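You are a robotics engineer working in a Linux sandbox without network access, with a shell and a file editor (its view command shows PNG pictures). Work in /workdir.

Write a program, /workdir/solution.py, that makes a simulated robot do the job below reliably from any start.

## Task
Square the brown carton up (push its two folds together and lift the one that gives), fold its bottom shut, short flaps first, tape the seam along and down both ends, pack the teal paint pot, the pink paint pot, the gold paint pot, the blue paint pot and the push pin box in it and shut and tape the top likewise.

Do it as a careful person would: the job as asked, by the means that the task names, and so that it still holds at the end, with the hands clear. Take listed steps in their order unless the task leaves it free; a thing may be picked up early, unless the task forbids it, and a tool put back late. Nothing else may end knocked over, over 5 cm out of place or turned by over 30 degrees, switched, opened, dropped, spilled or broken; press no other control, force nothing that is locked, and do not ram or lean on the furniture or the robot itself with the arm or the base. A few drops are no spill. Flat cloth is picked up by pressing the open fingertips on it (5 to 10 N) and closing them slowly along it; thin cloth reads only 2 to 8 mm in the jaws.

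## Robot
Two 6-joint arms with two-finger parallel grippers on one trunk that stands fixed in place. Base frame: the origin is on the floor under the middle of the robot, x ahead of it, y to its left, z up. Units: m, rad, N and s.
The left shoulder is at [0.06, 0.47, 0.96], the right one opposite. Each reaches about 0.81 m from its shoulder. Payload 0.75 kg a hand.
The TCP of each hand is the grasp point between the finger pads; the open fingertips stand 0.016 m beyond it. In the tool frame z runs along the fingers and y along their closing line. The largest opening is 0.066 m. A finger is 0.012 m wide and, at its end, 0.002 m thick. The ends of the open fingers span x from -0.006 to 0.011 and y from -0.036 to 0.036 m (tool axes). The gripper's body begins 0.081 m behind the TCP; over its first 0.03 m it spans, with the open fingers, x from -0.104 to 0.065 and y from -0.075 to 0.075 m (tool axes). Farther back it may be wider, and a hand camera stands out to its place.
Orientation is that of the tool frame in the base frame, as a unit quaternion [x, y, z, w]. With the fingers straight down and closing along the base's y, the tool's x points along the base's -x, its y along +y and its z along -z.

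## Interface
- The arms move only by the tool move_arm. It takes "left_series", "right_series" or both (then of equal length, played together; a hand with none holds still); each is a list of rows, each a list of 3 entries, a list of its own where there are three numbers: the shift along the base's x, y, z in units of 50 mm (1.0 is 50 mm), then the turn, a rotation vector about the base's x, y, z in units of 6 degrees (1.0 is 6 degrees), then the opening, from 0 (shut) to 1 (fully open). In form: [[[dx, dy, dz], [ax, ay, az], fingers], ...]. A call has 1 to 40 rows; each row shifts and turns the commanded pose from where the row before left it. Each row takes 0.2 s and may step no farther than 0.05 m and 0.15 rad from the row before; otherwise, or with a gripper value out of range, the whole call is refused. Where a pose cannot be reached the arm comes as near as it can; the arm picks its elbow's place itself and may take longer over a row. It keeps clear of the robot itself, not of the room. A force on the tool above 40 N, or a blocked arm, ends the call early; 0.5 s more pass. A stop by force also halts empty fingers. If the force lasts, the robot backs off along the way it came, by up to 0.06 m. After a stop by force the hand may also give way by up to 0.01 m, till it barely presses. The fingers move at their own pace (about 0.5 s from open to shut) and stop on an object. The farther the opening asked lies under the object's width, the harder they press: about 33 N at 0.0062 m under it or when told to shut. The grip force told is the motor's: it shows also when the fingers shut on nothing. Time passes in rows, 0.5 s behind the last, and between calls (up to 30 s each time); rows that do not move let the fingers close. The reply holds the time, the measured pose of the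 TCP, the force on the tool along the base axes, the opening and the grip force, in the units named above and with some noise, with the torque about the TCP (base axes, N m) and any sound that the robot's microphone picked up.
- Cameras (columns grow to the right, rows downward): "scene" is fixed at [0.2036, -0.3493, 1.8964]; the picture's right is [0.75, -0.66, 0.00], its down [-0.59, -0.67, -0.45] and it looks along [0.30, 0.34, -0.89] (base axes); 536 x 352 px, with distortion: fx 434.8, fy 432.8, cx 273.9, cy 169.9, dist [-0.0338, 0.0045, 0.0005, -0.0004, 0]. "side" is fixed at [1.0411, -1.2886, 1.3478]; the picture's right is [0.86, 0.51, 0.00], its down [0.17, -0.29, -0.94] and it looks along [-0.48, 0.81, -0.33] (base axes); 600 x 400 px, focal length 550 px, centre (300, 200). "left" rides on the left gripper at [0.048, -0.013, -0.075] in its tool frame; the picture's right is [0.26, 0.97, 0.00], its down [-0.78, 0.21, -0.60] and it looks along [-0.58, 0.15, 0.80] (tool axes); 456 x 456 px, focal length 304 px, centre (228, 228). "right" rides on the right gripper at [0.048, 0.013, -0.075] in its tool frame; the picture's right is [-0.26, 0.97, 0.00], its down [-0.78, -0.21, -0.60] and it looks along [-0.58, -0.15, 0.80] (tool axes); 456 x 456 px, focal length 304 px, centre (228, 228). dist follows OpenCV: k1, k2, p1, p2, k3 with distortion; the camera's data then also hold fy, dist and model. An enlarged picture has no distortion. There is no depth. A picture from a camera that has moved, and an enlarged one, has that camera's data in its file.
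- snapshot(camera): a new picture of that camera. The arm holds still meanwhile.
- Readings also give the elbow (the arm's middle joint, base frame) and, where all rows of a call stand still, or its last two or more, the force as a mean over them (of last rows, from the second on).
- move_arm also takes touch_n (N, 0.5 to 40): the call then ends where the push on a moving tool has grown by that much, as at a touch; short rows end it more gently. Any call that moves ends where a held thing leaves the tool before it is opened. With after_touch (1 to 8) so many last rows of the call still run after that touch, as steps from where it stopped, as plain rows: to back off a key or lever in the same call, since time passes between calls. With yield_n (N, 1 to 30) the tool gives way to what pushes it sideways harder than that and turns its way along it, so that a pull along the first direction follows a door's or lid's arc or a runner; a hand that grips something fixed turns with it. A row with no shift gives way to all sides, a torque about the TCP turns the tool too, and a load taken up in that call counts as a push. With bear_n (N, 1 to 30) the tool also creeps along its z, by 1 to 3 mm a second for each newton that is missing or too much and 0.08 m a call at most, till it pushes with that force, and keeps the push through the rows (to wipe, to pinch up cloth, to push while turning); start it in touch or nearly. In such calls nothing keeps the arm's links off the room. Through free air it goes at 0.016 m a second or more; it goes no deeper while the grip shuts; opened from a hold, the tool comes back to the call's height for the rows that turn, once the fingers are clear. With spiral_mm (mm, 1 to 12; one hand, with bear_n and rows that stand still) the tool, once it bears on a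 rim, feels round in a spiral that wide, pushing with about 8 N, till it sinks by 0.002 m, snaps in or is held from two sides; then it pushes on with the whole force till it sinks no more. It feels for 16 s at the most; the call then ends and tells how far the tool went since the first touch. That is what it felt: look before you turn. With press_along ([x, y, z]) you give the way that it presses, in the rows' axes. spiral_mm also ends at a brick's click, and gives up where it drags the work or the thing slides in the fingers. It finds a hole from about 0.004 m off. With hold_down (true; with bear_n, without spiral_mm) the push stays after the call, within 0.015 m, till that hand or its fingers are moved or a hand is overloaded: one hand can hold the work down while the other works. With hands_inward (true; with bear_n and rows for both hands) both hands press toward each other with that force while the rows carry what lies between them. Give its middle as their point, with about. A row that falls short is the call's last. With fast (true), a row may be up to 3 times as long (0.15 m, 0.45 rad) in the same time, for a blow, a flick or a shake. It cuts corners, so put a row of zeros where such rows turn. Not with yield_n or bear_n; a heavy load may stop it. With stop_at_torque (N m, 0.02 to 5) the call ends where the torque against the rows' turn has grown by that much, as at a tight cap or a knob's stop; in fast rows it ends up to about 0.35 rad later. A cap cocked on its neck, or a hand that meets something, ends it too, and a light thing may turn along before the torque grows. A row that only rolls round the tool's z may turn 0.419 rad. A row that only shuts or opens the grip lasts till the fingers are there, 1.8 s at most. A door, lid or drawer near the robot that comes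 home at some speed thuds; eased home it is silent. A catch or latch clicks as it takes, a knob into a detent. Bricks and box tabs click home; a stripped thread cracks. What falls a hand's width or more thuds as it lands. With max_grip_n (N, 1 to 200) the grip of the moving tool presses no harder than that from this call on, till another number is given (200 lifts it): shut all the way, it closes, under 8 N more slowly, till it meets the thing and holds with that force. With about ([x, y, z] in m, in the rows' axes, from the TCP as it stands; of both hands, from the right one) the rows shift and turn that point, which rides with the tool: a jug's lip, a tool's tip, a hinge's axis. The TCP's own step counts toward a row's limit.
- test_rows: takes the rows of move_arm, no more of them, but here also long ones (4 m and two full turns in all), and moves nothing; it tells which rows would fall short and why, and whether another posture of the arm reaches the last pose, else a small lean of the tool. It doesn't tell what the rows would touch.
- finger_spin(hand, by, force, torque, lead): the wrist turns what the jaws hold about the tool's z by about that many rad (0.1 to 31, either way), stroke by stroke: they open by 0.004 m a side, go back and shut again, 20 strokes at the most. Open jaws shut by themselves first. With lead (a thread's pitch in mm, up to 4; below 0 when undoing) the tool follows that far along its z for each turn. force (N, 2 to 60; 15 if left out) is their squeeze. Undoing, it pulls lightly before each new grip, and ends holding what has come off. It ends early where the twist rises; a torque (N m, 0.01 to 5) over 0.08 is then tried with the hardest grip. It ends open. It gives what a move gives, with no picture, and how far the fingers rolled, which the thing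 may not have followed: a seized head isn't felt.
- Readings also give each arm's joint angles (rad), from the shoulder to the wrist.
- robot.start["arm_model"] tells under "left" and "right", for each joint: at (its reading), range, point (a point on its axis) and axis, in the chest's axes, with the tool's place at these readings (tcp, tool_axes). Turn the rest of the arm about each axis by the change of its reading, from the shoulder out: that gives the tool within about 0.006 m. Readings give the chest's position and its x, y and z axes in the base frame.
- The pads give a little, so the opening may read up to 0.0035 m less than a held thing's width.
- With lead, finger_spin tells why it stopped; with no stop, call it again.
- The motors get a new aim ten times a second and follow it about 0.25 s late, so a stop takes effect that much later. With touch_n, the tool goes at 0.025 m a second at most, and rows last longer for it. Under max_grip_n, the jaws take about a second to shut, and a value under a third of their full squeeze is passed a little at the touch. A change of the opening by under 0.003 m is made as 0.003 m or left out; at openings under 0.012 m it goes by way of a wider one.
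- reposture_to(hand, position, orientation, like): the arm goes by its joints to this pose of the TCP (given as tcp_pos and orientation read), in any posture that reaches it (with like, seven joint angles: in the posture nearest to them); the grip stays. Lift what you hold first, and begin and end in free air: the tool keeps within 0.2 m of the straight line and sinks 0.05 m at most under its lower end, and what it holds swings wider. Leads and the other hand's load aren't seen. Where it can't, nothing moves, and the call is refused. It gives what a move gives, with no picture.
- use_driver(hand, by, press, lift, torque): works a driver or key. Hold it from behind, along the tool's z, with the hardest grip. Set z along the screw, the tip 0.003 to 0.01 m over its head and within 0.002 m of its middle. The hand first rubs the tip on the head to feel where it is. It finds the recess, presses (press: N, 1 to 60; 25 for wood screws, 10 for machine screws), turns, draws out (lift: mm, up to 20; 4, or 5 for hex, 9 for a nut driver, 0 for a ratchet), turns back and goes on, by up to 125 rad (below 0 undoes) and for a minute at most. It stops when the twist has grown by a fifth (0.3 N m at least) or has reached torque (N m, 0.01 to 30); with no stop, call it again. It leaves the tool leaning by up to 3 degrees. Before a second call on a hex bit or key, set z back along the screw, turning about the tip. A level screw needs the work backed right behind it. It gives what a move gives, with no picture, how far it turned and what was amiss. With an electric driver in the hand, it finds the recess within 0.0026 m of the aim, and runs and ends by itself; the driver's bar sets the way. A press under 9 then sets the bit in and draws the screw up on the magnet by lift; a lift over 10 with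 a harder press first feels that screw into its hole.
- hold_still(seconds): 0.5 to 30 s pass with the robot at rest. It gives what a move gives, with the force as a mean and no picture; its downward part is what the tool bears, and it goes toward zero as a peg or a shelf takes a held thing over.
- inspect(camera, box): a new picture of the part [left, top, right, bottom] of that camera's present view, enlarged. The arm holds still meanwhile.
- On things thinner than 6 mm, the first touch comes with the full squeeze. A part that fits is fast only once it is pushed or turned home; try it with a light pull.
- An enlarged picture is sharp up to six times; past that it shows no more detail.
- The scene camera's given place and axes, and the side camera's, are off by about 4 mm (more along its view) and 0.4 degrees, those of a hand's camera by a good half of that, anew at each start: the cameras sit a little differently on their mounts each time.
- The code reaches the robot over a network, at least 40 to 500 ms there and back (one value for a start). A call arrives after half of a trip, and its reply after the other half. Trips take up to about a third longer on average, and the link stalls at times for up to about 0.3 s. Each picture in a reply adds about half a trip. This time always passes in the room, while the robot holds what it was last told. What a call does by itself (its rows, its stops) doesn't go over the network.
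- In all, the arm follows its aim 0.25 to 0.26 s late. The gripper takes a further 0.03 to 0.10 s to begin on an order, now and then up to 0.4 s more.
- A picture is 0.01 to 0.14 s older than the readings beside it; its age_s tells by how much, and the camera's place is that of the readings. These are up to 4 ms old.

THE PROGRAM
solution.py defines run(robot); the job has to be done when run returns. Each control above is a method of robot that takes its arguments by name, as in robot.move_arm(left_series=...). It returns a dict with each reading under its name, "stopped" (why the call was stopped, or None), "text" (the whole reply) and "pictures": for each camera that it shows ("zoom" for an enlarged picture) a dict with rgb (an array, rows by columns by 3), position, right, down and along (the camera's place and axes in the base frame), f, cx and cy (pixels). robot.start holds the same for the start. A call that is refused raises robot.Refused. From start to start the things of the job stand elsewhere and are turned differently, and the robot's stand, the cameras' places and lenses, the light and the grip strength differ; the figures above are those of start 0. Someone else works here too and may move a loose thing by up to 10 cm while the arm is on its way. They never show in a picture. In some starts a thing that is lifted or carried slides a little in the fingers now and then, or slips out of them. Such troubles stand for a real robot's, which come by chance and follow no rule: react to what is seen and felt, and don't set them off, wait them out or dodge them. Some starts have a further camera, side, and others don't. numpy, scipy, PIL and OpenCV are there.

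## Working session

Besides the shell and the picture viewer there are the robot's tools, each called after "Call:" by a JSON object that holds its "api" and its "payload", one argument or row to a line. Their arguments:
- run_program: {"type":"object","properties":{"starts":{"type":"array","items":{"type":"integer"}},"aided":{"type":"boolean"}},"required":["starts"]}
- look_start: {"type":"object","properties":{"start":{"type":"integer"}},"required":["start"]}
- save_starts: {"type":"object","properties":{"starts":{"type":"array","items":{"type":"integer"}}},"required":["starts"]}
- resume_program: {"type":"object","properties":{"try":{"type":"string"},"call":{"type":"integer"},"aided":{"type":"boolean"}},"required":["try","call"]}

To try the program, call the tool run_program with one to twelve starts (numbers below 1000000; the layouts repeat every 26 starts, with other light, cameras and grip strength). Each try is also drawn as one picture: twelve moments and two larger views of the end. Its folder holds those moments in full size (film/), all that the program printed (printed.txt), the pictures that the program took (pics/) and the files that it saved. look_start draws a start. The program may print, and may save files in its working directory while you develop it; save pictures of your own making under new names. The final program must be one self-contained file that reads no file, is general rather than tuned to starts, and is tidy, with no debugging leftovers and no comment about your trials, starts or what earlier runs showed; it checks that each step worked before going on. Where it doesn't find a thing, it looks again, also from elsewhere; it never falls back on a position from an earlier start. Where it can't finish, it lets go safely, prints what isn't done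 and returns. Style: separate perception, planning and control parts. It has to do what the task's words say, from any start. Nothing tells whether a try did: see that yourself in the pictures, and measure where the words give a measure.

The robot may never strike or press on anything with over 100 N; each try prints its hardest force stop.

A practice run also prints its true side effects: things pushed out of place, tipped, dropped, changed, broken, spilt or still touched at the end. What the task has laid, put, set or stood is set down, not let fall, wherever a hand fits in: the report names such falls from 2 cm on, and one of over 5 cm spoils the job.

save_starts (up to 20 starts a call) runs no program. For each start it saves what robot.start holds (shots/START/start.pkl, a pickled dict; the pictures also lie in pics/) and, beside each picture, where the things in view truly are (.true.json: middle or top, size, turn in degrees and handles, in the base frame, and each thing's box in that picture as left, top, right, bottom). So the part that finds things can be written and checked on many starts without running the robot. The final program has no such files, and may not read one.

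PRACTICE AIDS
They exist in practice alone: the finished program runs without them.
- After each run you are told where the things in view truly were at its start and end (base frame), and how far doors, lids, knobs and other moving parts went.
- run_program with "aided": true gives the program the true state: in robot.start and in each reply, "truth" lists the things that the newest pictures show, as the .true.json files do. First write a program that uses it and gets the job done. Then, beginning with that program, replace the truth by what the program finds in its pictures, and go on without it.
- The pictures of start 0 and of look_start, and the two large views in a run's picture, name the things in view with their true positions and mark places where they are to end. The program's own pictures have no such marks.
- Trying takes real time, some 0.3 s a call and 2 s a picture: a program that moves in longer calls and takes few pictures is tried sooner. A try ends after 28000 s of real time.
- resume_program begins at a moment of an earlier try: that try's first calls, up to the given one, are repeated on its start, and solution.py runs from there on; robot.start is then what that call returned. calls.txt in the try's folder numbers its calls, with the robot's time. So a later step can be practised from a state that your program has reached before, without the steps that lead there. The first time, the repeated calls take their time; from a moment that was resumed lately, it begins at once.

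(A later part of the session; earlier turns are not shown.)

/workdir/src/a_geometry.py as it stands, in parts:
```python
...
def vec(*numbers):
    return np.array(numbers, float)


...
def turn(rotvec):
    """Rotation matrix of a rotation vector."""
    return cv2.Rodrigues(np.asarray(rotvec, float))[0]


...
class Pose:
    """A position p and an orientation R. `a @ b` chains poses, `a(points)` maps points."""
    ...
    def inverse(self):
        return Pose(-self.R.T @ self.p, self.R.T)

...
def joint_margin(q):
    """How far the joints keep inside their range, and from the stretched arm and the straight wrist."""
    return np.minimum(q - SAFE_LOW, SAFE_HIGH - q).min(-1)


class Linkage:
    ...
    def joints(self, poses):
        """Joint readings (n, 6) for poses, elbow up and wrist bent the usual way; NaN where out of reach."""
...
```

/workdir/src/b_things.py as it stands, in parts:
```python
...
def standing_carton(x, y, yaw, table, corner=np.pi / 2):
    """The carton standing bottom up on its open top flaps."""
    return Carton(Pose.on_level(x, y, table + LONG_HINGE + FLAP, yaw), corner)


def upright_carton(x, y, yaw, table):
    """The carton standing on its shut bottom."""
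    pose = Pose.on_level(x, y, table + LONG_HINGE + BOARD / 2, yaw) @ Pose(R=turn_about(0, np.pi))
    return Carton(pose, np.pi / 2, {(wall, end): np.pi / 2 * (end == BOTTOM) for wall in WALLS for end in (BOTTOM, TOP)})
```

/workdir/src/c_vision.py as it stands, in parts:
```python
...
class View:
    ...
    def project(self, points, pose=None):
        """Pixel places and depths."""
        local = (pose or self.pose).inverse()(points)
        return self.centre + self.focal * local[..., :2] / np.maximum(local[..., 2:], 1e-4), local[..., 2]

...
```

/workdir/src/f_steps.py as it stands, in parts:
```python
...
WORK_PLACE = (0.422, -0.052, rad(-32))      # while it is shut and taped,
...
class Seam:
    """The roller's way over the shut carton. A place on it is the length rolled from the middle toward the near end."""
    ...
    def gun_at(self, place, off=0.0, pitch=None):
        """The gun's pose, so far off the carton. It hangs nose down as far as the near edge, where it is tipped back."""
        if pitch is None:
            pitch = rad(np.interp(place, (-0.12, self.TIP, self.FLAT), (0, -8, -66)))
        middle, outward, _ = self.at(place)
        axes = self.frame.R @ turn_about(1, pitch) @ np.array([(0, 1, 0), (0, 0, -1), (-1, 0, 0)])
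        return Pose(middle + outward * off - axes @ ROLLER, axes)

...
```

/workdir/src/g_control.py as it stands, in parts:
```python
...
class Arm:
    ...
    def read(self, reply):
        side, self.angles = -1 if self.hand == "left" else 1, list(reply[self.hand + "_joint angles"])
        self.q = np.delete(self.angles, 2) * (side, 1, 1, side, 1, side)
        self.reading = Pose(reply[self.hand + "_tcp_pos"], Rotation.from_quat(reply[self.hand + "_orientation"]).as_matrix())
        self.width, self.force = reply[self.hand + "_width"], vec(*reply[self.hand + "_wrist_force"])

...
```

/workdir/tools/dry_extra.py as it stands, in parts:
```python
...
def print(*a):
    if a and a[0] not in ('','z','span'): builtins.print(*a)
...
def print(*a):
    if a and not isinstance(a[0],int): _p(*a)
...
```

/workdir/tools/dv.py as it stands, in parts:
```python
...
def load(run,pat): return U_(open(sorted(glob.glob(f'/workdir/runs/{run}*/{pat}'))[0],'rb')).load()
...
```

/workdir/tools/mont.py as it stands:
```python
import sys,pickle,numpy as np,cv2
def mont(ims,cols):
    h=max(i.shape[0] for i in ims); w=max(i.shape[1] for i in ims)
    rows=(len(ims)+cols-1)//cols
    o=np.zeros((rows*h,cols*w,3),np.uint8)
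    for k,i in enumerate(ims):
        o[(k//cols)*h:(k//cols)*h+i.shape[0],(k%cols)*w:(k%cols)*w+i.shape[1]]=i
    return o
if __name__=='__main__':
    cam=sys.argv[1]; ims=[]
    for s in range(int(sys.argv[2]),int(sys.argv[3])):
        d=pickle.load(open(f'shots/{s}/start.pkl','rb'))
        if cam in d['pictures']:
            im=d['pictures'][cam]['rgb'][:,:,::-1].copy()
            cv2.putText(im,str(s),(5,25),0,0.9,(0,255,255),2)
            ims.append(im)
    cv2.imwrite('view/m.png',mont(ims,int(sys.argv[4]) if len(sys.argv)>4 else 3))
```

```bash
cd /workdir; cat dev/harness.py; cat dev/t.py; cat tools/b.sh tools/s.sh tools/w.sh; cat tools/dv.py
```

```text
# ---------------------------------------------------------------- development harness
import builtins, glob, io, pickle, time, traceback
np.set_printoptions(precision=3, suppress=True, linewidth=200)
CALLS = [0]; TRUE = {}; REC = []; JOB = [None]
def print(*a):
    with open('log.txt', 'a') as f: builtins.print(f'#{CALLS[0]}', *a, file=f)
def mm(v): return ' '.join(f'{x*1e3:.1f}' for x in np.ravel(v))
def m0(v): return ' '.join(f'{x*1e3:.0f}' for x in np.ravel(v))
def dg(v): return ' '.join(f'{math.degrees(x):.1f}' for x in np.ravel(v))
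def angles():
    t = TRUE.get('brown carton inside', {})
    return 'TRUE ' + ' '.join(n.split()[2][0] + n.split()[3][0].upper() + f"={t['now']:.0f}" for n, t in sorted(TRUE.items()) if 'now' in t and t['fresh'] and abs(t['now']) > 1 and 'back wall' not in n)
class Spy:
    def __init__(s, r): s._r = r; s.start = r.start; s.Refused = r.Refused
    def __getattr__(s, n):
        f = getattr(s._r, n)
        def g(**kw):
            CALLS[0] += 1; r = f(**kw)
            if 'truth' in r:
                for t in TRUE.values(): t['fresh'] = False
                TRUE.update({t['name']: {**t, 'fresh': True} for t in r['truth']})
            ex = [l for l in r['text'].split('\n') if l.startswith('heard')]
            if ex or r.get('stopped'): print('   ', *ex, r.get('stopped') or '')
            if n == 'move_arm' and JOB[0]:
                for a in JOB[0].arms:
                    if a.hand + '_series' in kw:
                        a.read(r); REC.append((CALLS[0], a.hand, a.goal, a.q, a.nominal.joints([a.aim])[0], a.heading, a.push, a.force, r[a.hand + '_wrist_torque'], len(kw[a.hand + '_series'])))
                        if VERBOSE[0]:
                            g = a.target.gap_to(a.pose)
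                            print('     ', a.hand[0], 'p', ' '.join(f'{x*1e3:.0f}' for x in a.pose.p), '| off', mm(g[:3]), '|', dg(g[3:]), '| push', a.push.round(0), 'F', a.force.round(0), 'w', mm(a.width))
                if VERBOSE[0] > 1: print('     ', angles())
            return r
        return g
VERBOSE = [0]
class P(pickle.Pickler):
    def persistent_id(s, o):
        if isinstance(o, Spy): return 'robot'
        if isinstance(o, type) and globals().get(o.__name__) is o: return o.__name__
class U(pickle.Unpickler):
    def persistent_load(s, i): return s.robot if i == 'robot' else globals()[i]
def checkpoint(job, tag):
    with open(f'cp_{tag}_{CALLS[0]}.pkl', 'wb') as f: P(f).dump((job, TRUE))
    print('== checkpoint', tag, '|', angles())
def restore(robot, run, tag):
    f = sorted(glob.glob(f'/workdir/runs/{run}*/cp_{tag}_*.pkl'))[0]
    u = U(open(f, 'rb')); u.robot = robot; job, t = u.load(); TRUE.update(t); CALLS[0] = int(f.split('_')[-1][:-4]); return job
TNAME = {GUN: 'red tape gun', CARTON: 'brown carton', LEAFLET: 'carton leaflet'}
def compare(thing):
    t = TRUE.get(TNAME.get(thing.name, thing.name))
    if thing.name == CARTON:
        fl = ' '.join(w[0] + 'TB'[e > 0] + f'={math.degrees(a):.0f}' for (w, e), a in sorted(thing.flaps.items()) if abs(a) > .02)
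        f = thing.wall_frame('front')
        return f'EST corner {dg(thing.corner)} {fl} front {mm(f.p)} yaw {dg(f.yaw)} | {angles()} front {t and (t["centre"], t["yaw"], t["tilt"])}'
    return f'EST {thing.name} {mm(thing.pose.p)} yaw {dg(thing.pose.yaw)} TRUE {t and (t["centre"], t["yaw"], t["tilt"], t["fresh"])}'
_measure = measure
def measure(views, thing, *a, **k):
    out, fit = _measure(views, thing, *a, **k)
    FITS.append(fit.matched)
    if not QUIET[0] and sys._getframe(1).f_code.co_name != 'track_gun' and sys._getframe(2).f_code.co_name != 'track_gun': print('   measure', f'share {fit.share:.2f} of {fit.seen}', compare(out))
    if DRAW[0] > 1:
        with open(f'm_{CALLS[0]:03d}_{thing.name[:4]}.pkl', 'wb') as f: P(f).dump((views, thing, a, k, TRUE))
    if DRAW[0]:
        for i, v in enumerate(views):
            im = np.clip(v.rgb[..., ::-1] * 300, 0, 255).astype('uint8').copy()
            o = Outline(v, v.pose, Boxes(out.boxes() + [Box(b.name, b.pose, b.half, None, b.drum) for b in a[0]]))
            if len(o.index):
                for p, inner, d, c in zip(o.pixels, o.inner, *o.search(v, np.full(len(o.index), 4.))):
                    cv2.circle(im, tuple(int(round(x * 8)) for x in p), 10, ((255, 128, 0) if inner else (0, 255, 0)) if abs(d) < 2 and c > .15 else (0, 0, 255), -1, cv2.LINE_AA, 3)
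            cv2.imwrite(f'fit_{CALLS[0]:03d}_{thing.name[:4]}{i}.png', im)
    return out, fit
DRAW = [1]
def side(job, point, radius, cam='side'):
    P0 = job.rig.pics.get(cam)
    if P0 is None: return
    v = View(P0, camera_pose(P0)); px, d = v.project(vec(*point)); k = radius * v.focal / d
    job.rig.robot.inspect(camera=cam, box=[int(x) for x in (*np.clip(px - k, 0, v.size - 20), *np.clip(px + k, 20, v.size))])
def run(robot):
    robot = Spy(robot); t0 = time.process_time()
    if RESUME:
        def clock(run, tag):
            f = sorted(glob.glob(f'/workdir/runs/{run}*/cp_{tag}_*.pkl'))[0]; n = f.split('_')[-1][:-4]
            return [float(l.split()[1]) for l in open(f.rsplit('/', 1)[0] + '/calls.txt') if l.split()[0] == n][0]
        job = restore(robot, *(RESUME if isinstance(RESUME, tuple) else min(RESUME, key=lambda r: abs(clock(*r) - robot.start['clock']))))
    else:
        job = Job(robot); job.rig.pics = {k: v for k, v in robot.start['pictures'].items() if k in ('side', 'scene')}
    JOB[0] = job
    try: trial(job)
    except Exception: print(traceback.format_exc())
    print('end, cpu', round(time.process_time() - t0, 1), angles()); pickle.dump(REC, open('rec.pkl', 'wb'))
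angles_ = angles
side_ = side
def gun_truth(G0):
    from scipy.optimize import least_squares
    t = TRUE['red tape gun']; c = vec(*t['centre']); hd = vec(*t['handles'][0]) - c
    def res(v):
        G = turn(v) @ G0
        return np.r_[(G @ [-.0931, -.0176, 0] - hd) / .0006, (math.degrees(math.acos(np.clip(G[2, 2], -1, 1))) - t['tilt']) / .4, wrap(math.atan2(G[1, 0], G[0, 0]) - rad(t['yaw'])) * math.hypot(G[0, 0], G[1, 0]) / .006, v * .5]
    return Pose(c, turn(least_squares(res, np.zeros(3)).x) @ G0)
def gun_true_(job, seam=None):
    if not TRUE.get('red tape gun', {}).get('fresh'): return ''
    est = job.right.pose @ job.right.hold; g = gun_truth(est.R); h = g.inverse() @ job.right.pose
    out = f'| hold {mm(h.p)} rot {dg(rotvec_of(h.R @ np.diag([1., -1, -1])))}'
    if seam:
        t = TRUE['brown carton']; yaw = rad(t['yaw']); c = vec(*t['centre']); f = Pose.on_level(*c + heading(yaw + np.pi / 2) * (HALF_WIDTH + BOARD / 2) + UP * (LONG_HINGE + BOARD / 2), yaw)
        if np.linalg.norm(f.p - seam.frame.p) > .05: f = Pose.on_level(*c - heading(yaw + np.pi / 2) * (HALF_WIDTH + BOARD / 2) + UP * (LONG_HINGE + BOARD / 2), yaw)
        out = f'| T {m0(f.inverse()(g(ROLLER)))} psi {math.degrees(math.atan2(-g.R[:, 0] @ seam.frame.R[:, 0], -g.R[2, 0])):.0f} C {m0(f.p[:2])} {t["yaw"]:.0f} sw {math.degrees(math.asin(g.R[:, 0] @ seam.frame.R[:, 1])):.1f}/{math.degrees(math.asin(est.R[:, 0] @ seam.frame.R[:, 1])):.1f} grip {m0(f.inverse()(g(GUN_GRIP))[1])}/{m0(seam.frame.inverse()(est(GUN_GRIP))[1])}'
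    else: out += f' EST {mm(job.right.hold.inverse().p)} rot {dg(rotvec_of(job.right.hold.inverse().R @ np.diag([1., -1, -1])))}'
    return out
def _wrap(cls, name, after=None, before=None):
    f = getattr(cls, name)
    def g(self, *a, **k):
        if before: before(self, *a, **k)
        r = f(self, *a, **k)
        if after: after(self, r, *a, **k)
        return r
    setattr(cls, name, g)
def _short(a): return ' '.join(x if isinstance(x, str) else x.hand if isinstance(x, Arm) else '' for x in a)
for _n in 'lay_straight open_out stand_up steer fold_pair fold_long_flaps press_shut clamp take_stock put_in nudge shift_item take_gun tape_stroke put_back back_off search set_roller'.split():
    _wrap(Job, _n, before=lambda s, *a, _n=_n, **k: print('>', _n, _short(a), '|', angles()))
_wrap(Job, 'tape_holds', after=lambda s, r, arm: print('tape_holds', arm.hand, r))
_wrap(Job, 'take_gun', after=lambda s, r: print('gun taken', mm(s.right.width), gun_true_(s)))
_wrap(Job, 'look_at_gun', after=lambda s, r, *a: print('gun seen', r, gun_true_(s)))
def _tr(s, r, *a):
    if TRACK[0]: print('   track', dg(rotvec_of(s.gun_seen.inverse().R @ np.diag([1., -1, -1]))), m0(s.gun_seen.inverse().p), FITS[-5:])
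TRACK = [0]; FITS = []
_wrap(Job, 'track_gun', after=_tr)
_wrap(Job, 'look_at_load', after=lambda s, r, arm: print('hold', mm(arm.hold.p), dg(rotvec_of(arm.hold.R)), mm(arm.width), TRUE.get(arm.held, {}).get('tilt')))
_wrap(Rig, 'drive', after=lambda s, r, *a: print('     drive', mm(r), [round(float(np.linalg.norm(a.push)), 1) for a in s.arms.values()], angles(), TRUE.get('brown carton', {}).get('centre'), TRUE.get('brown carton', {}).get('yaw'), TRUE.get('brown carton', {}).get('tilt')))
def _follow(s, r, ways, *a, **k):
    job = JOB[0]
    if s.right in ways and s.right.held == GUN and 'brown carton' in TRUE and True:
        seam = Seam(job.carton)
        if np.linalg.norm(s.right.pose(s.right.contact) - seam.frame.p) < .17:
            print('     tape', m0(seam.frame.inverse()(s.right.pose(s.right.contact))), m0(s.right.width), gun_true_(job, seam))
    elif len(ways) == 2 and np.any(s.left.push) and np.any(s.right.push) and sys._getframe(2).f_code.co_name in ("squeeze", "clamp"):
        t = TRUE.get('brown carton', {})
        print('     span', mm(np.linalg.norm(s.right.pose.p - s.left.pose.p) - np.linalg.norm(s.right.target.p - s.left.target.p)), angles(), t.get('centre'), t.get('tilt'))
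import sys
_ts = tape_shown
def tape_shown(view, points, across):
    r = _ts(view, points, across)
    row = points[:, None] + np.outer(np.add.outer((-0.01, 0.01, -0.045, 0.045), (-0.004, 0, 0.004)), across)
    rgb = view.colours_at(view.project(row)[0]).reshape(-1, 4, 3, 3).mean(2); red = rgb[..., 0] - rgb[..., 1]
    print('   redness', ' '.join(f'{x:.1f}' if ok else '-' for x, ok in zip(red[:, :2].min(1) / red[:, 2:].mean(1), view.shows(row).all(1))))
    with open(f'ts_{CALLS[0]}.pkl', 'wb') as f: P(f).dump((view, points, across))
    return r
_wrap(Rig, 'follow', after=_follow)
TAGS = 'surveyed square bottom btaped over packed top done tidy'.split()
def all_steps(job, first=0, last=9):
    for k, (what, step) in list(enumerate(job.steps()))[first:last]:
        t0 = time.process_time()
        try: step()
        except Trouble:
            print('FAILED', what, traceback.format_exc()); job.back_off(); return
        print('done:', what, 'cpu', round(time.process_time() - t0)); checkpoint(job, TAGS[k])
        if STOCK[0] and k: stock_test(job, k)
STOCK = [0]; QUIET = [0]
_take_stock = Job.take_stock
def take_stock(job):
    QUIET[0] = 1
    try: _take_stock(job)
    finally: QUIET[0] = 0
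    print('stock', compare(job.carton))
Job.take_stock = take_stock
def stock_test(job, k):
    job.park(); keep = dict(job.world.things); c = job.carton; t0 = time.process_time()
    job.world.put(c.slid(.03, -.02, .1).changed(flaps={(w, c.upper_end): rad(58 if w == 'front' else 90 if k in (1, 2, 4, 5, 6) else 0) for w in WALLS}))
    print('STOCK TEST', compare(c))
    try: job.take_stock()
    except Trouble as e: print('stock FAILS', e)
    job.world.things = keep; print('stock cpu', round(time.process_time() - t0))
_drive = Rig.drive
def _drive2(s, *a):
    r = _drive(s, *a); job = JOB[0]
    if r > .009 and sys._getframe(1).f_code.co_name == 'push_flaps':
        print('LAG pictures', angles())
        for a_ in job.arms: s.hand_view(a_)
        s.scene_view(job.carton.pose.p, .12); side(job, job.carton.pose.p + UP * .07, .12)
        with open(f'lag_{CALLS[0]}.pkl', 'wb') as f: P(f).dump((job, TRUE))
    return r
Rig.drive = _drive2
RESUME=[('131_start33','bottom'),('131_start30','bottom')]
def trial(job):
    DRAW[0]=0; QUIET[0]=1; TRACK[0]=1
    job.gun_seen=None
    job.tape()
#!/bin/bash
# build a development version: b.sh trialfile
cd /workdir; cat src/*.py dev/harness.py dev/$1.py > solution.py; python3 -m py_compile solution.py && python3 -m pyflakes solution.py 2>/dev/null | grep -v redefinition; true
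#!/bin/bash
# s.sh N : summary of the newest N runs
cd /workdir; for d in $(ls -d runs/* | tail -${1:-1}); do echo "=== $d: $(grep -h -E 'done:' $d/log.txt | tail -1 | cut -c1-60) $(grep -h 'end, cpu' $d/log.txt | cut -c1-22)"; grep -h -E "trouble|FAILED|Error|^Trouble|force|thud|tape_holds.*False|> search" $d/log.txt | cut -c1-${2:-170} | head -${3:-12}; done
#!/bin/bash
# w.sh run from to [width] [pattern to drop]
awk -v a=$2 -v b=$3 '{n=substr($1,2)+0} n>=a && n<=b' /workdir/runs/$1*/log.txt | grep -v -E "${5:-measure}" | sed 's/ *heard: rip.*/ rip/; s/ | TRUE.*//' | awk '{if ($2=="rip") printf "r "; else print}' | cut -c1-${4:-130}
"""helpers for offline work with the sources"""
import sys,pickle,json,glob,time,os
sys.path.insert(0,'/workdir/tools')
from mont import mont
for f in sorted(glob.glob('/workdir/src/*.py')): exec(compile(open(f).read(),f,'exec'))
np.set_printoptions(precision=3,suppress=True,linewidth=200)
campose=camera_pose
def truths(s):
    T={}
    for f in glob.glob(f'/workdir/shots/{s}/pics/*.true.json'):
        for t in json.load(open(f))['things']: T[t['name']]=t
    return T
def drawfit(view,cam,boxes,im=None,gain=1.2):
    im=np.clip(view.rgb[...,::-1]*255*gain,0,255).astype('uint8').copy() if im is None else im
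    o=Outline(view,cam,boxes)
    if len(o.index):
        off,cl=o.search(view,np.full(len(o.index),4.))
        for p,i,d,c in zip(o.pixels,o.inner,off,cl):
            cv2.circle(im,tuple(int(round(v*8)) for v in p),10,((255,128,0) if i else (0,255,0)) if abs(d)<2 and c>.15 else (0,0,255),-1,cv2.LINE_AA,3)
    return im
def layout(s):
    D=pickle.load(open('/workdir/view/worlds.pkl','rb'))[s]; w=World()
    for n,(x,y,a) in D.items():
        w.put(flat_carton(x,y,a,.74) if n==CARTON else Thing(n,Pose.on_level(x,y,.74+GUN_MIDDLE*(n==GUN),a)))
    return w
LAYOUTS=list(range(14))+[20]
LK={h:Linkage(h) for h in HANDS}
class U_(pickle.Unpickler):
    def persistent_load(s, i): return None if i=='robot' else globals()[i]
def load(run,pat): return U_(open(sorted(glob.glob(f'/workdir/runs/{run}*/{pat}'))[0],'rb')).load()
def show(views,thing,around,k=2,crop=True,cams=None):
    ims=[]
    for i,v in enumerate(views):
        im=cv2.resize(np.clip(v.rgb[...,::-1]*300,0,255).astype('uint8'),None,fx=k,fy=k,interpolation=cv2.INTER_CUBIC)
        o=Outline(v,cams[i] if cams else v.pose,Boxes(thing.boxes()+[Box(b.name,b.pose,b.half,None,b.drum) for b in around]))
        if len(o.index):
            for p,inn,d,c in zip(o.pixels,o.inner,*o.search(v,np.full(len(o.index),4.))):
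                cv2.circle(im,tuple(int(round(((x+.5)*k-.5)*8)) for x in p),12,((255,128,0) if inn else (0,255,0)) if abs(d)<2 and c>.15 else (255,0,255) if inn else (0,0,255),-1,cv2.LINE_AA,3)
            if crop:
                lo=np.maximum(o.pixels.min(0)-30,0).astype(int)*k; hi=(o.pixels.max(0)+30).astype(int)*k; im=im[lo[1]:hi[1],lo[0]:hi[0]]
        ims.append(im)
    return ims
class Past:
    """views of an earlier run, by call number"""
    def __init__(s,run,tag='surveyed'):
        s.d=sorted(glob.glob(f'/workdir/runs/{run}*'))[0]; s.job,s.T=load(run,f'cp_{tag}_*'); s.R=pickle.load(open(s.d+'/rec.pkl','rb'))
        calls=[l.split() for l in open(s.d+'/calls.txt')]; calls=[int(c[0]) for c in calls if c and c[-1] in('snapshot','inspect')]
        pics=sorted((f for f in glob.glob(s.d+'/pics/*.png') if not f.split('/')[-1].startswith('000')),key=lambda f:int(f.split('/')[-1].split('_')[0]))
        s.pics=dict(zip(calls[-len(pics):],pics)); s.log=open(s.d+'/log.txt').read().split('\n')
    def at(s,call,widths=(.066,.019)):
        for a,w in zip(s.job.arms,widths):
            r=[x for x in s.R if x[0]<=call and x[1]==a.hand]
            if r: a.q=r[-1][3]; a.goal=r[-1][2]
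            a.width=w
    def view(s,call,widths=(.066,.019)):
        s.at(call,widths); f=s.pics[call]; p=json.load(open(f[:-4]+'.json')); p['rgb']=cv2.imread(f)[...,::-1]; cam=f[:-4].split('_')[-1]; rig=s.job.rig
        if cam=='zoom': return rig.view('scene',p,camera_pose(p).moved(rig.scene_error))
        a=rig.arms[cam]; return rig.view(cam,p,a.pose@a.mount.moved(a.linkage.camera_error))
    def cam(s,call): return s.pics[call][:-4].split('_')[-1]
```

```bash
cd /workdir; ls runs | tail -12; grep -n -E "tape_stroke|tape_holds|redness" runs/138_start65/log.txt | cut -c1-150
```

```text
138_start52
138_start53
138_start54
138_start55
138_start56
138_start57
138_start58
138_start59
138_start60
138_start62
138_start64
138_start65
131:#315 > tape_stroke  | TRUE fB=53 fT=2 rB=88 rW=88
215:#456    redness 1.8 1.9 1.9 1.9 1.9 1.9 1.9 1.9 1.9 1.9 2.3 2.5 2.7 2.9 3.1 3.3
216:#458    redness 2.0 2.0 1.9 1.9 1.9 1.9 1.9 2.0 2.0 2.0 1.0 1.0 1.4 1.9 1.9 1.9
217:#460    redness 2.0 1.9 1.9 1.9 1.9 1.9 1.9 2.0 1.9 2.0 1.0 1.0 1.4 1.9 1.9 1.9
218:#462    redness 2.0 2.0 1.9 2.0 1.9 1.9 2.0 1.9 2.0 2.0 1.0 1.0 1.3 1.9 1.9 1.9
219:#462 tape_holds left False
254:#524 > tape_stroke  | TRUE fB=90 fT=1 rB=90 rW=88
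342:#669    redness 1.9 1.8 1.9 1.9 1.9 1.9 1.9 1.9 1.9 2.0 2.1 2.3 2.5 2.6 2.8 3.0
343:#671    redness 2.0 1.9 1.9 2.0 1.9 1.9 1.9 2.0 2.0 2.0 1.0 1.0 1.5 1.9 1.9 1.9
344:#673    redness 2.0 1.9 1.9 2.0 1.9 1.9 1.9 1.9 2.0 2.0 1.0 1.0 1.6 1.9 1.9 1.9
345:#675    redness 1.9 2.0 1.9 2.0 2.0 2.0 2.0 1.9 2.0 2.0 1.0 1.0 1.4 1.9 1.9 1.9
346:#675 tape_holds left False
380:#738 > tape_stroke  | TRUE fB=90 fT=1 rB=90 rW=88
467:#881    redness 1.9 1.8 1.9 1.9 1.9 1.9 1.9 1.9 1.9 2.0 2.2 2.4 2.5 2.7 2.8 3.0
468:#883    redness 2.0 2.0 2.0 1.9 2.0 1.9 2.0 1.9 2.0 2.0 2.0 1.9 1.9 1.9 1.9 1.9
469:#883 tape_holds left True
470:#885    redness 1.8 1.8 1.8 1.8 1.8 1.8 1.8 1.8 1.8 1.8 3.7 2.8 2.4 2.1 2.0 1.9
471:#887    redness 1.6 1.7 1.6 1.6 1.7 1.6 1.7 1.8 1.9 1.9 1.7 1.7 1.7 1.7 1.8 1.8
472:#887 tape_holds right True
622:#1309 > tape_stroke  | TRUE fT=53 lT=88 lW=88
709:#1451    redness 1.9 1.9 1.9 1.9 1.9 1.9 1.9 1.9 1.9 1.9 1.5 1.5 1.5 1.5 1.5 1.5
710:#1453    redness 2.0 2.0 1.9 1.9 2.0 1.9 2.0 1.9 2.0 2.0 1.0 1.0 1.7 1.8 1.9 1.9
711:#1455    redness 2.0 1.9 1.9 2.0 1.9 2.0 1.9 2.0 1.9 1.9 1.0 1.0 1.6 1.8 1.8 1.9
712:#1457    redness 1.9 2.0 2.0 2.0 2.0 1.9 2.0 2.0 1.9 1.9 1.0 1.0 1.7 1.9 1.9 1.9
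713:#1457 tape_holds left False
742:#1523 > tape_stroke  | TRUE fT=90 lT=90 lW=88
832:#1669    redness 1.9 1.9 1.9 1.9 1.9 1.9 1.9 1.9 1.9 1.9 1.4 1.5 1.5 1.5 1.5 1.5
833:#1671    redness 2.0 2.0 2.0 2.0 2.0 2.0 2.0 2.0 1.9 1.9 1.0 1.0 1.6 1.9 1.9 1.8
834:#1673    redness 1.9 2.0 1.9 2.0 2.0 2.0 1.9 2.0 1.9 1.9 1.0 1.0 1.5 1.9 1.9 1.9
835:#1675    redness 2.0 1.9 2.0 2.0 2.0 1.9 2.0 2.0 1.9 1.9 1.0 1.0 1.7 1.9 1.9 1.9
836:#1675 tape_holds left False
865:#1742 > tape_stroke  | TRUE fT=90 lT=90 lW=88
956:#1891    redness 1.9 1.9 1.9 1.9 1.9 1.9 1.9 1.9 1.9 1.9 1.3 1.4 1.4 1.4 1.4 1.5
957:#1893    redness 2.0 2.0 2.0 1.9 2.0 2.0 2.0 2.0 1.9 1.9 1.8 1.8 1.9 1.8 1.9 1.9
958:#1893 tape_holds left True
959:#1895    redness 1.9 1.9 1.9 1.8 1.9 1.8 1.8 1.9 1.8 1.9 3.1 2.6 2.2 2.1 2.0 1.9
960:#1897    redness 1.6 1.7 1.7 1.7 1.7 1.8 1.8 1.9 1.9 1.9 1.8 1.8 1.9 1.8 1.8 1.8
961:#1897 tape_holds right True
```

```bash
cd /workdir; tools/w.sh 138_start65 385 465 150 'measure|redness'; echo; tools/w.sh 138_start65 815 860 150 'measure|redness'
```

```text
r #385      tape 2 -0 14 19 | T 10 -1 11 psi -6 C 418 -55 -30 sw 0.3/0.3 grip 13/13
r #387      tape -14 0 11 19 | T -5 -0 12 psi -6 C 418 -55 -30 sw 0.2/0.1 grip 14/14
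r #389      tape -30 1 11 19 | T -24 0 12 psi -6 C 418 -55 -30 sw 0.2/0.1 grip 15/14
r #391      tape -47 1 12 19 | T -41 -0 12 psi -7 C 418 -55 -30 sw 0.2/0.3 grip 14/14
r #393      tape -64 0 13 19 | T -59 1 12 psi -7 C 418 -55 -30 sw 0.2/0.2 grip 15/14
r #395      tape -81 -1 12 19 | T -75 -1 12 psi -8 C 418 -55 -30 sw -0.1/-0.1 grip 14/14
r #397      tape -94 0 13 19 | T -89 -1 12 psi -9 C 418 -55 -30 sw 0.1/0.2 grip 14/14
#399      tape -94 -0 21 19 | T -90 -1 21 psi -9 C 418 -55 -30 sw 0.1/0.2 grip 13/13
#401      tape -93 1 21 19 | T -88 -1 22 psi -9 C 418 -55 -30 sw 0.2/0.4 grip 13/13
#403      tape -100 1 20 19 | T -94 -2 22 psi -23 C 418 -55 -30 sw 0.2/0.5 grip 12/13
#405      tape -104 -1 21 19 | T -98 -3 24 psi -38 C 418 -55 -30 sw -0.3/0.3 grip 11/12
#407      tape -107 -1 21 19 | T -101 -4 26 psi -52 C 418 -55 -30 sw -0.5/0.3 grip 11/13
#409      tape -112 0 19 19 | T -107 -1 25 psi -67 C 418 -55 -30 sw -0.2/0.3 grip 12/13
#412 gun seen None | hold -53.0 -13.6 -25.1 rot 5.6 -37.4 -2.8 EST -56.7 -14.4 -26.0 rot 5.4 -37.4 -2.7
#412 > set_roller   
#413      tape -113 -1 21 19 | T -109 2 21 psi -66 C 418 -55 -30 sw 0.4/0.1 grip 13/12
#415      tape -113 -0 21 19 | T -109 3 21 psi -66 C 418 -55 -30 sw 0.4/0.3 grip 14/13
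#417      tape -125 1 16 19 | T -122 2 16 psi -66 C 418 -55 -30 sw -0.4/0.1 grip 15/14
#419      tape -131 0 2 19 | T -128 2 1 psi -66 C 418 -55 -30 sw -0.2/0.0 grip 15/14
#421      tape -132 1 -8 19 | T -128 1 -8 psi -66 C 418 -55 -30 sw -0.5/0.0 grip 15/15
#423      tape -132 1 -20 19 | T -129 3 -20 psi -65 C 418 -55 -30 sw 0.1/0.1 grip 15/14
#425      tape -115 -1 -21 19 | T -119 -4 -32 psi -63 C 418 -55 -30 sw -2.5/-0.7 grip 16/16
#428 gun seen None | hold -54.5 -13.9 -25.9 rot 5.6 -35.4 1.3 EST -58.8 -15.4 -26.3 rot 5.9 -35.4 1.1
#428 > set_roller   
#429      tape -132 1 -31 19 | T -130 5 -30 psi -66 C 418 -55 -30 sw 0.4/0.3 grip 15/14
#431      tape -133 2 -32 19 | T -132 7 -32 psi -65 C 418 -55 -30 sw 0.8/0.3 grip 16/15
#433      tape -120 1 -35 19 | T -119 5 -35 psi -66 C 418 -54 -30 sw 0.3/-0.3 grip 16/16
#435     heard: snap, rip 
#435      tape -121 -0 -48 19 | T -119 2 -49 psi -65 C 418 -54 -30 sw -0.4/-0.4 grip 15/15
#437      tape -131 0 -45 19 | T -130 4 -46 psi -66 C 418 -54 -30 sw 0.7/0.4 grip 13/13
#438     heard: snap 
#440 > put_back right
#445 gun seen None | hold -53.2 -13.8 -19.1 rot 17.1 -38.2 -3.7 EST -53.4 -19.1 -18.9 rot 4.0 -36.0 0.5
#462 tape_holds left False
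#462 trouble with taping the seam: the tape does not lie all along the seam and down both ends
#462 > back_off 

#816      tape -60 0 13 19 | T -53 1 12 psi -9 C 419 -60 -30 sw 0.3/0.0 grip 15/14
r #818      tape -76 -0 12 19 | T -69 1 12 psi -9 C 419 -60 -30 sw 0.4/-0.0 grip 15/14
r #820      tape -94 -2 12 19 | T -86 -0 12 psi -10 C 419 -60 -30 sw 0.3/-0.2 grip 14/13
#822      tape -94 2 22 19 | T -87 1 22 psi -10 C 419 -60 -30 sw 0.4/0.4 grip 15/15
#824      tape -93 2 23 19 | T -84 4 23 psi -11 C 419 -60 -30 sw 0.9/0.4 grip 15/14
#826      tape -97 -0 18 19 | T -92 -0 20 psi -24 C 419 -60 -30 sw 0.2/-0.3 grip 14/15
#828      tape -104 1 22 19 | T -96 2 24 psi -39 C 419 -60 -30 sw 0.5/0.2 grip 14/14
#830      tape -107 1 22 19 | T -101 1 26 psi -53 C 419 -60 -30 sw 0.5/0.3 grip 14/14
#832      tape -111 2 23 19 | T -105 3 28 psi -68 C 419 -60 -30 sw 0.5/0.3 grip 14/15
#835 gun seen None | hold -53.0 -13.3 -25.5 rot 5.6 -37.5 -3.0 EST -56.8 -16.8 -24.6 rot 6.3 -36.9 -1.1
#835 > set_roller   
#836      tape -112 1 24 19 | T -106 4 28 psi -68 C 419 -60 -30 sw 0.5/0.1 grip 15/15
#838      tape -112 2 23 19 | T -106 7 26 psi -68 C 419 -60 -30 sw 1.4/0.3 grip 15/15
#840      tape -125 1 18 19 | T -119 7 22 psi -68 C 419 -60 -30 sw 1.5/0.2 grip 15/14
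#842      tape -130 3 2 19 | T -123 7 7 psi -68 C 419 -60 -30 sw 0.9/0.1 grip 17/16
#844      tape -131 4 -7 19 | T -123 9 -2 psi -68 C 419 -60 -30 sw 1.5/0.4 grip 17/16
#846      tape -131 3 -17 19 | T -124 6 -12 psi -68 C 419 -60 -30 sw 0.8/0.2 grip 17/16
r #848      tape -116 0 -20 19 | T -119 -3 -27 psi -65 C 419 -60 -30 sw -2.3/-0.6 grip 17/16
#850      tape -121 1 -29 19 | T -120 -2 -37 psi -63 C 419 -60 -30 sw -2.0/-0.1 grip 16/15
#853 gun seen None | hold -54.0 -14.3 -25.5 rot 5.1 -34.8 1.9 EST -56.5 -14.6 -28.4 rot 5.7 -36.2 -0.2
#853 > set_roller   
#854      tape -134 3 -26 19 | T -132 5 -32 psi -64 C 419 -60 -30 sw -0.6/0.6 grip 19/15
#856      tape -134 3 -27 19 | T -134 6 -32 psi -64 C 419 -60 -30 sw -0.4/0.5 grip 19/15
#858      tape -119 -0 -33 19 | T -117 1 -38 psi -65 C 419 -60 -30 sw -1.4/-0.2 grip 18/14
r #860      tape -120 -1 -44 19 | T -118 0 -49 psi -64 C 419 -60 -30 sw -1.4/-0.0 grip 17/13
```

```bash
cd /workdir; cat > /tmp/a.py <<'E'
exec(open('/workdir/tools/dv.py').read())
ims=[]
for run,c in (('138_start65',458),('138_start65',671),('138_start65',883),('138_start65',1453)):
    v,pts,ac=load(run,f'ts_{c}.pkl')
    im=np.clip(v.rgb[...,::-1]*300,0,255).astype('uint8'); px=v.project(pts)[0]
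    k=3; im=cv2.resize(im,None,fx=k,fy=k,interpolation=cv2.INTER_CUBIC)
    for p in px: cv2.circle(im,tuple(int(x) for x in (p+.5)*k),2,(0,255,0),-1)
    m=(px[10]*k).astype(int); ims.append(cv2.copyMakeBorder(im,300,300,300,300,0)[m[1]+100:m[1]+500,m[0]+100:m[0]+500])
cv2.imwrite('view/m.png',np.hstack(ims))
E
OMP_NUM_THREADS=1 python3 /tmp/a.py
```

```text
(no output)
```

View /workdir/view/m.png

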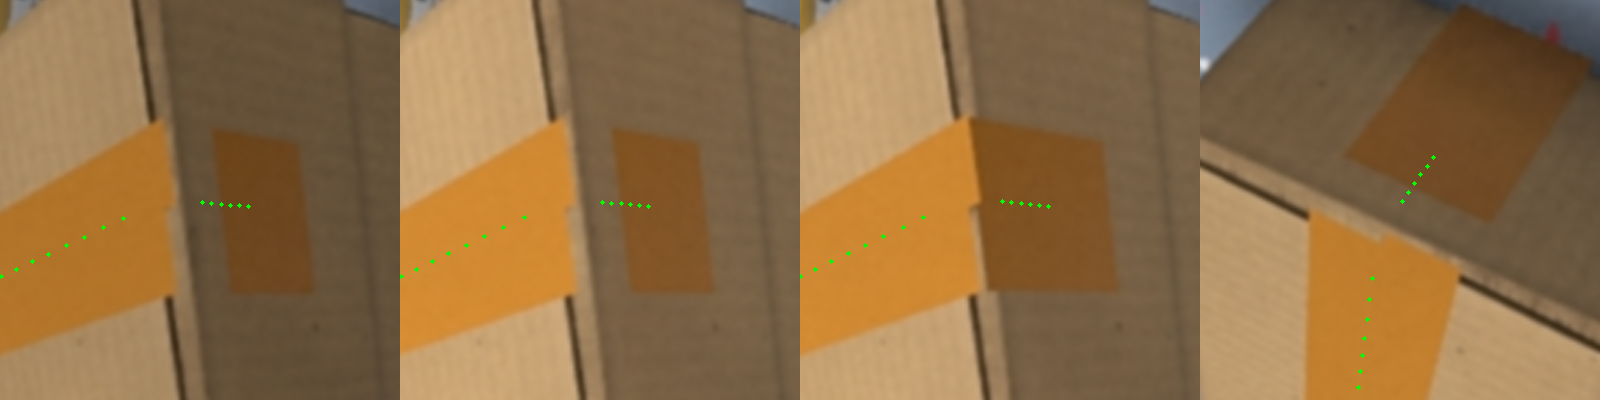

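```bash
cd /workdir; grep -n -E "tape_stroke|trouble|gun taken|gun seen" runs/138_start57/log.txt | cut -c1-150 | head -40; sed -n '/^SAFE_LOW/,/^class Box/p' src/a_geometry.py | head -120
```

```text
131:#332 gun taken 19.2 | hold -57.7 -15.6 -21.8 rot 12.5 -40.2 -4.5 EST -55.4 -18.4 -20.5 rot 2.5 -42.6 -0.0
132:#332 > tape_stroke  | TRUE bB=51 fB=53 lB=87 lT=-1 lW=90 rB=87
134:#337 gun seen None | hold -57.0 -15.2 -21.5 rot 9.4 -41.2 -2.9 EST -57.4 -18.5 -21.5 rot 3.0 -40.9 0.3
163:#387 gun seen None | hold -61.6 -15.5 -21.6 rot 5.8 -38.3 -3.4 EST -63.1 -25.1 -20.3 rot 3.2 -36.5 0.2
196:#431 gun seen None | hold -61.6 -17.9 -21.3 rot 5.1 -27.3 1.0 EST -59.5 -23.8 -16.8 rot 3.1 -24.4 5.2
208:#449 gun seen None | hold -62.6 -19.2 -21.3 rot -4.9 -17.0 6.0 EST -60.1 -24.0 -16.8 rot 3.3 -24.7 5.2
218:#466 gun seen None | hold -64.0 -19.6 -23.3 rot -4.5 -39.9 -2.1 EST -62.5 -19.0 -25.1 rot -0.9 -40.4 0.0
369:#872 gun taken 19.2 | hold -59.6 -19.9 -20.1 rot 2.3 -42.0 -0.9 EST -57.0 -18.5 -20.8 rot 2.4 -42.0 0.0
370:#872 > tape_stroke  | TRUE fB=90 fT=53 lB=90 lT=87 lW=90
372:#877 gun seen None | hold -59.9 -16.5 -20.5 rot 4.1 -41.4 -0.3 EST -61.1 -19.5 -22.0 rot 2.4 -41.0 0.3
403:#928 gun seen None | hold -61.0 -14.2 -21.4 rot 8.2 -35.8 -3.6 EST -62.0 -21.9 -21.7 rot 3.3 -34.8 -0.1
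416:#948 trouble with taping the seam: the right arm cannot follow that way
422:#956 gun seen None | hold -63.0 -14.9 -22.7 rot 13.6 -38.5 -2.3 EST -59.1 -19.0 -20.1 rot 3.9 -38.5 2.0
430:#993 gun taken 19.2 | hold -57.7 -17.1 -22.7 rot 9.4 -40.3 -4.1 EST -55.3 -18.2 -20.9 rot 2.2 -42.1 -0.8
431:#993 > tape_stroke  | TRUE fB=90 fT=90 lB=90 lT=90 lW=90
433:#999 gun seen None | hold -57.8 -15.5 -20.2 rot 5.4 -41.2 -2.4 EST -58.2 -19.0 -22.0 rot 2.5 -40.6 -0.4
465:#1052 gun seen None | hold -60.8 -14.9 -21.7 rot 7.6 -35.3 -4.1 EST -63.5 -24.3 -21.9 rot 3.5 -34.2 0.4
478:#1072 trouble with taping the seam: the right arm cannot follow that way
484:#1080 gun seen None | hold -61.2 -17.4 -22.3 rot 9.5 -40.2 -0.8 EST -58.2 -19.4 -18.8 rot 3.7 -38.5 2.3
492:#1112 gun taken 19.2 | hold -59.3 -20.4 -20.8 rot 2.5 -42.1 -1.0 EST -56.3 -18.2 -21.2 rot 1.6 -41.8 -0.4
493:#1112 > tape_stroke  | TRUE fB=90 fT=90 lB=90 lT=90 lW=90
495:#1118 gun seen None | hold -59.4 -15.0 -20.5 rot 6.4 -41.5 -2.3 EST -60.8 -18.9 -22.1 rot 2.0 -40.6 -0.1
527:#1171 gun seen None | hold -60.9 -14.8 -20.8 rot 7.0 -36.2 -4.0 EST -61.6 -22.1 -21.7 rot 2.9 -35.2 -0.1
557:#1215 gun seen None | hold -60.3 -18.1 -22.6 rot 5.7 -35.1 1.3 EST -60.3 -21.6 -18.9 rot 3.8 -32.1 4.4
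568:#1233 gun seen None | hold -62.4 -18.6 -22.6 rot -5.7 -24.4 6.8 EST -58.4 -20.8 -18.8 rot 3.9 -32.0 4.5
579:#1252 gun seen None | hold -63.8 -19.0 -24.0 rot -0.4 -39.4 3.2 EST -58.3 -18.5 -21.2 rot 2.6 -26.0 3.6
588:#1269 trouble with taping the seam: the tape does not lie all along the seam and down both ends
SAFE_LOW, SAFE_HIGH = vec(-2.0, -1.5, 0.42, -3.0, 0.25, -3.02), vec(2.0, 1.17, 2.75, 3.0, 2.15, 3.02)
FULL_OPENING = 0.066
FINGERTIP = 0.015
DECK = Box.between("deck", Pose(), (-0.35, -0.8, 0.75), (0.18, 0.8, 0.833))


def finger_balls(opening):
    """Balls (x, y, z, radius) in the tool frame that fill the two fingers."""
    balls = []
    for depth in (0.003, 0.012, 0.024, 0.038, 0.054, 0.070, 0.086):
        radius = min(max(0.002, 0.001 + 0.21 * depth), 0.015)
        across = min(0.006 + 0.34 * depth, 0.030) - radius
        for side, x in itertools.product((-1, 1), (-across, 0, across)):
            balls.append((x + 0.002, side * (opening / 2 + radius * 0.8), FINGERTIP - depth, radius))
    return np.array(balls)


FINGER_BALLS = len(finger_balls(0))
PALM_BALLS = np.array(
    [(x, y, -0.093, 0.016) for x in (-0.022, 0.016) for y in np.linspace(-0.062, 0.062, 6)]
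    + [(0, 0, -0.128, 0.038), (0, 0, -0.165, 0.036), (0, 0, -0.2, 0.04), (0.048, 0, -0.087, 0.02)]
    + [(-0.088, y, z, 0.026) for y in (-0.007, 0.007) for z in (-0.114, -0.128)] + [(-0.05, 0, -0.14, 0.024)])
FOREARM_BALLS = np.array([(0, 0, 0.05 * (i + 1), r) for i, r in enumerate((0.05, 0.035, 0.035, 0.046, 0.048))])
UPPER_ARM_BALLS = np.array([(0, 0, z, 0.045) for z in (0.08, 0.15, 0.22, 0.29)] + [(0.06, 0, 0.3, 0.065)])
NO_LOAD = np.zeros((0, 4))


def joint_margin(q):
    """How far the joints keep inside their range, and from the stretched arm and the straight wrist."""
    return np.minimum(q - SAFE_LOW, SAFE_HIGH - q).min(-1)


class Linkage:
    """One arm's geometry. `error` holds how far its joints' zeros (6), its shoulder (3) and its camera (6) are off."""

    DOUBT = np.r_[0.012, 0.008, 0.008, 0.04, 0.025, 0.04, [0.004] * 3, [0.0025] * 3, [0.004] * 3]

    def __init__(self, hand, error=np.zeros(15)):
        self.zero, self.shoulder, self.camera_error = error[:6], SHOULDER[hand] + error[6:9], error[9:]

    def chain(self, q):
        """For joint readings (..., 6): the orientation behind each joint, and the elbow, the wrist and the TCP."""
        q = q + self.zero
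        frames = list(itertools.accumulate((turn_about(a, q[..., i]) for i, a in enumerate(JOINT_AXES)), np.matmul))
        elbow = self.shoulder + frames[1] @ UPPER_ARM
        wrist = elbow + frames[2][..., 2] * FOREARM
        return frames, elbow, wrist, wrist + frames[5][..., 2] * HAND_LENGTH

    def pose(self, q):
        frames, _, _, tcp = self.chain(q)
        return Pose(tcp, frames[5])

    def joints(self, poses):
        """Joint readings (n, 6) for poses, elbow up and wrist bent the usual way; NaN where out of reach."""
        R = np.array([pose.R for pose in poses])
        x, y, z = (np.array([pose.p for pose in poses]) - R[..., 2] * HAND_LENGTH - self.shoulder).T
        upper, crank = math.hypot(UPPER_ARM[0], UPPER_ARM[2]), math.atan2(UPPER_ARM[0], UPPER_ARM[2])
        cosine = (x * x + y * y + z * z - upper ** 2 - FOREARM ** 2) / (2 * upper * FOREARM)
        bend = np.arccos(np.where(np.abs(cosine) <= 1, cosine, np.nan))
        waist = np.arctan2(y, x)
        lift = np.arctan2(np.hypot(x, y), z) - np.arctan2(FOREARM * np.sin(bend), upper + FOREARM * cosine)
        M = np.swapaxes(turn_about(2, waist) @ turn_about(1, lift + bend), -1, -2) @ R
        return wrap(np.column_stack([waist, lift - crank, bend + crank, np.arctan2(M[:, 1, 2], M[:, 0, 2]),
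                                     np.arccos(np.clip(M[:, 2, 2], -1, 1)), np.arctan2(M[:, 2, 1], -M[:, 2, 0])]) - self.zero)

    def track(self, poses):
        """Joint readings along a row of poses, or None where the arm cannot follow it in one sweep."""
        q = self.joints(poses)
        return q if joint_margin(q).min() >= 0 and np.abs(np.diff(q, axis=0)).max(initial=0) < 2.5 else None

    def balls(self, q, opening, load=NO_LOAD):
        """Middles (..., n, 3) and radii (n) of balls that fill the fingers, a load, the palm and the arm, in order."""
        frames, elbow, _, tcp = self.chain(q)
        parts = [(np.vstack([finger_balls(opening), load, PALM_BALLS]), frames[5], tcp),
                 (FOREARM_BALLS, frames[2], elbow), (UPPER_ARM_BALLS, frames[1], self.shoulder)]
        middles = [balls[:, :3] @ np.swapaxes(R, -1, -2) + origin[..., None, :] for balls, R, origin in parts]
        return np.concatenate(middles, -2), np.concatenate([balls[:, 3] for balls, _, _ in parts])

    def torques(self, q, force, place=None, joints=6):
        """The torques about the first so many joints of a force that acts at a place, or at the TCP."""
        frames, elbow, wrist, tcp = self.chain(q)
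        levers = (tcp if place is None else place) - np.array([self.shoulder, self.shoulder, elbow, wrist, wrist, wrist])
        axes = np.array([frame[:, axis] for frame, axis in zip(frames, JOINT_AXES)])
        return (axes * np.cross(levers, force)).sum(1) * (np.arange(6) < joints)

    def sag(self, q):
        """How far the soft joints give under the arm's own weight."""
        _, elbow, wrist, tcp = self.chain(q)
        weights = ((7.8, 0.7 * elbow + 0.3 * self.shoulder, 2), (7.2, 0.37 * elbow + 0.63 * wrist, 3),
                   (6.4, 0.55 * wrist + 0.45 * tcp, 5))
        return sum(self.torques(q, -UP * newtons, *where) for newtons, *where in weights) * (0, 0.0029, 0.0029, 0.017, 0.009, 0)
```

```bash
cd /workdir; cat > /tmp/a.py <<'E'
exec(open('/workdir/tools/dv.py').read())
job,T=load('138_start57','cp_packed_*'); L=job.right.linkage
def hold(sw,rx=0,rz=0): return Pose(vec(-.061,-.02,-.021), turn(np.radians((rx,sw,rz)))@np.diag([1,-1,-1])).inverse()
for name,c in (('top',upright_carton(*WORK_PLACE,.74)),('bottom',standing_carton(*WORK_PLACE,.74))):
  seam=Seam(c); places=np.r_[Seam.START,-.14,-.1,-.05,0,.03,.06,.09,.1,Seam.FLAT,.14,Seam.END]
  print(name,places.round(2))
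  for sw in (-42,-35,-28):
    for dp in (0,-8,8,16):
        P=[seam.gun_at(p,0,rad(np.interp(p,(-.12,Seam.TIP,Seam.FLAT),(0,-8,-66))+dp))@hold(sw,3).inverse() for p in places]
        q=L.joints(P); print(sw,'%3d'%dp,'bend',q[:,4].round(2),'m',joint_margin(q).min().round(2), 'j3',q[:,3].round(1) if dp==0 else '')
E
OMP_NUM_THREADS=1 python3 /tmp/a.py
```

```text
top [-0.18 -0.14 -0.1  -0.05  0.    0.03  0.06  0.09  0.1   0.11  0.14  0.18]
-42   0 bend [0.56 0.66 0.68 0.59 0.54 0.53 0.54 0.57 0.88 1.27 1.28 1.28] m 0.24 j3 [ 0.6  0.5  0.4  0.2  0.  -0.1 -0.3 -0.4 -1.1 -1.5 -1.5 -1.5]
-42  -8 bend [0.41 0.53 0.56 0.51 0.51 0.54 0.58 0.64 0.98 1.35 1.36 1.36] m 0.11 j3 
-42   8 bend [0.71 0.81 0.81 0.7  0.6  0.56 0.54 0.53 0.77 1.19 1.2  1.18] m 0.28 j3 
-42  16 bend [0.86 0.95 0.95 0.81 0.69 0.63 0.58 0.55 0.67 1.1  1.1  1.08] m 0.3 j3 
-35   0 bend [0.44 0.52 0.53 0.41 0.34 0.33 0.34 0.38 0.75 1.17 1.18 1.18] m 0.08 j3 [ 0.9  0.7  0.6  0.4  0.1 -0.1 -0.3 -0.6 -1.3 -1.6 -1.6 -1.6]
-35  -8 bend [0.27 0.37 0.39 0.32 0.31 0.35 0.4  0.47 0.86 1.25 1.26 1.27] m 0.02 j3 
-35   8 bend [0.59 0.67 0.66 0.53 0.42 0.37 0.34 0.33 0.63 1.08 1.1  1.09] m 0.08 j3 
-35  16 bend [0.74 0.81 0.79 0.66 0.53 0.46 0.4  0.35 0.51 0.99 1.   0.99] m 0.1 j3 
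-28   0 bend [0.39 0.43 0.41 0.27 0.16 0.13 0.15 0.21 0.65 1.08 1.1  1.12] m -0.12 j3 [ 1.3  1.1  0.9  0.8  0.5 -0.1 -0.6 -0.9 -1.5 -1.7 -1.7 -1.8]
-28  -8 bend [0.24 0.28 0.26 0.14 0.12 0.18 0.25 0.34 0.77 1.16 1.18 1.19] m -0.13 j3 
-28   8 bend [0.53 0.57 0.55 0.41 0.28 0.2  0.15 0.13 0.52 1.   1.02 1.03] m -0.12 j3 
-28  16 bend [0.66 0.7  0.68 0.54 0.41 0.33 0.25 0.17 0.39 0.9  0.92 0.93] m -0.08 j3 
bottom [-0.18 -0.14 -0.1  -0.05  0.    0.03  0.06  0.09  0.1   0.11  0.14  0.18]
-42   0 bend [0.75 0.88 0.92 0.83 0.78 0.77 0.78 0.8  1.   1.3  1.31 1.3 ] m 0.29 j3 [ 0.4  0.4  0.3  0.2  0.  -0.1 -0.2 -0.3 -0.9 -1.4 -1.4 -1.4]
-42  -8 bend [0.62 0.76 0.81 0.76 0.75 0.77 0.8  0.84 1.08 1.36 1.37 1.37] m 0.25 j3 
-42   8 bend [0.89 1.01 1.04 0.92 0.84 0.8  0.78 0.78 0.93 1.24 1.24 1.22] m 0.33 j3 
-42  16 bend [1.03 1.15 1.16 1.02 0.91 0.85 0.81 0.78 0.87 1.17 1.17 1.13] m 0.33 j3 
-35   0 bend [0.59 0.71 0.73 0.64 0.58 0.56 0.57 0.6  0.85 1.18 1.19 1.19] m 0.3 j3 [ 0.6  0.5  0.4  0.3  0.1 -0.1 -0.2 -0.4 -1.1 -1.5 -1.5 -1.6]
-35  -8 bend [0.45 0.58 0.62 0.56 0.54 0.56 0.6  0.65 0.93 1.24 1.26 1.26] m 0.2 j3 
-35   8 bend [0.73 0.84 0.85 0.73 0.64 0.6  0.58 0.57 0.76 1.11 1.12 1.11] m 0.32 j3 
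-35  16 bend [0.87 0.96 0.96 0.83 0.72 0.66 0.61 0.58 0.68 1.03 1.04 1.02] m 0.33 j3 
-28   0 bend [0.48 0.56 0.57 0.46 0.38 0.36 0.37 0.4  0.7  1.07 1.09 1.09] m 0.11 j3 [ 0.9  0.8  0.6  0.5  0.2 -0.  -0.3 -0.5 -1.2 -1.6 -1.7 -1.7]
-28  -8 bend [0.33 0.43 0.45 0.36 0.34 0.36 0.41 0.47 0.8  1.14 1.16 1.17] m 0.08 j3 
-28   8 bend [0.61 0.69 0.69 0.56 0.46 0.41 0.37 0.37 0.61 0.99 1.01 1.01] m 0.12 j3 
-28  16 bend [0.74 0.81 0.8  0.67 0.55 0.48 0.42 0.38 0.51 0.91 0.93 0.92] m 0.13 j3 
```

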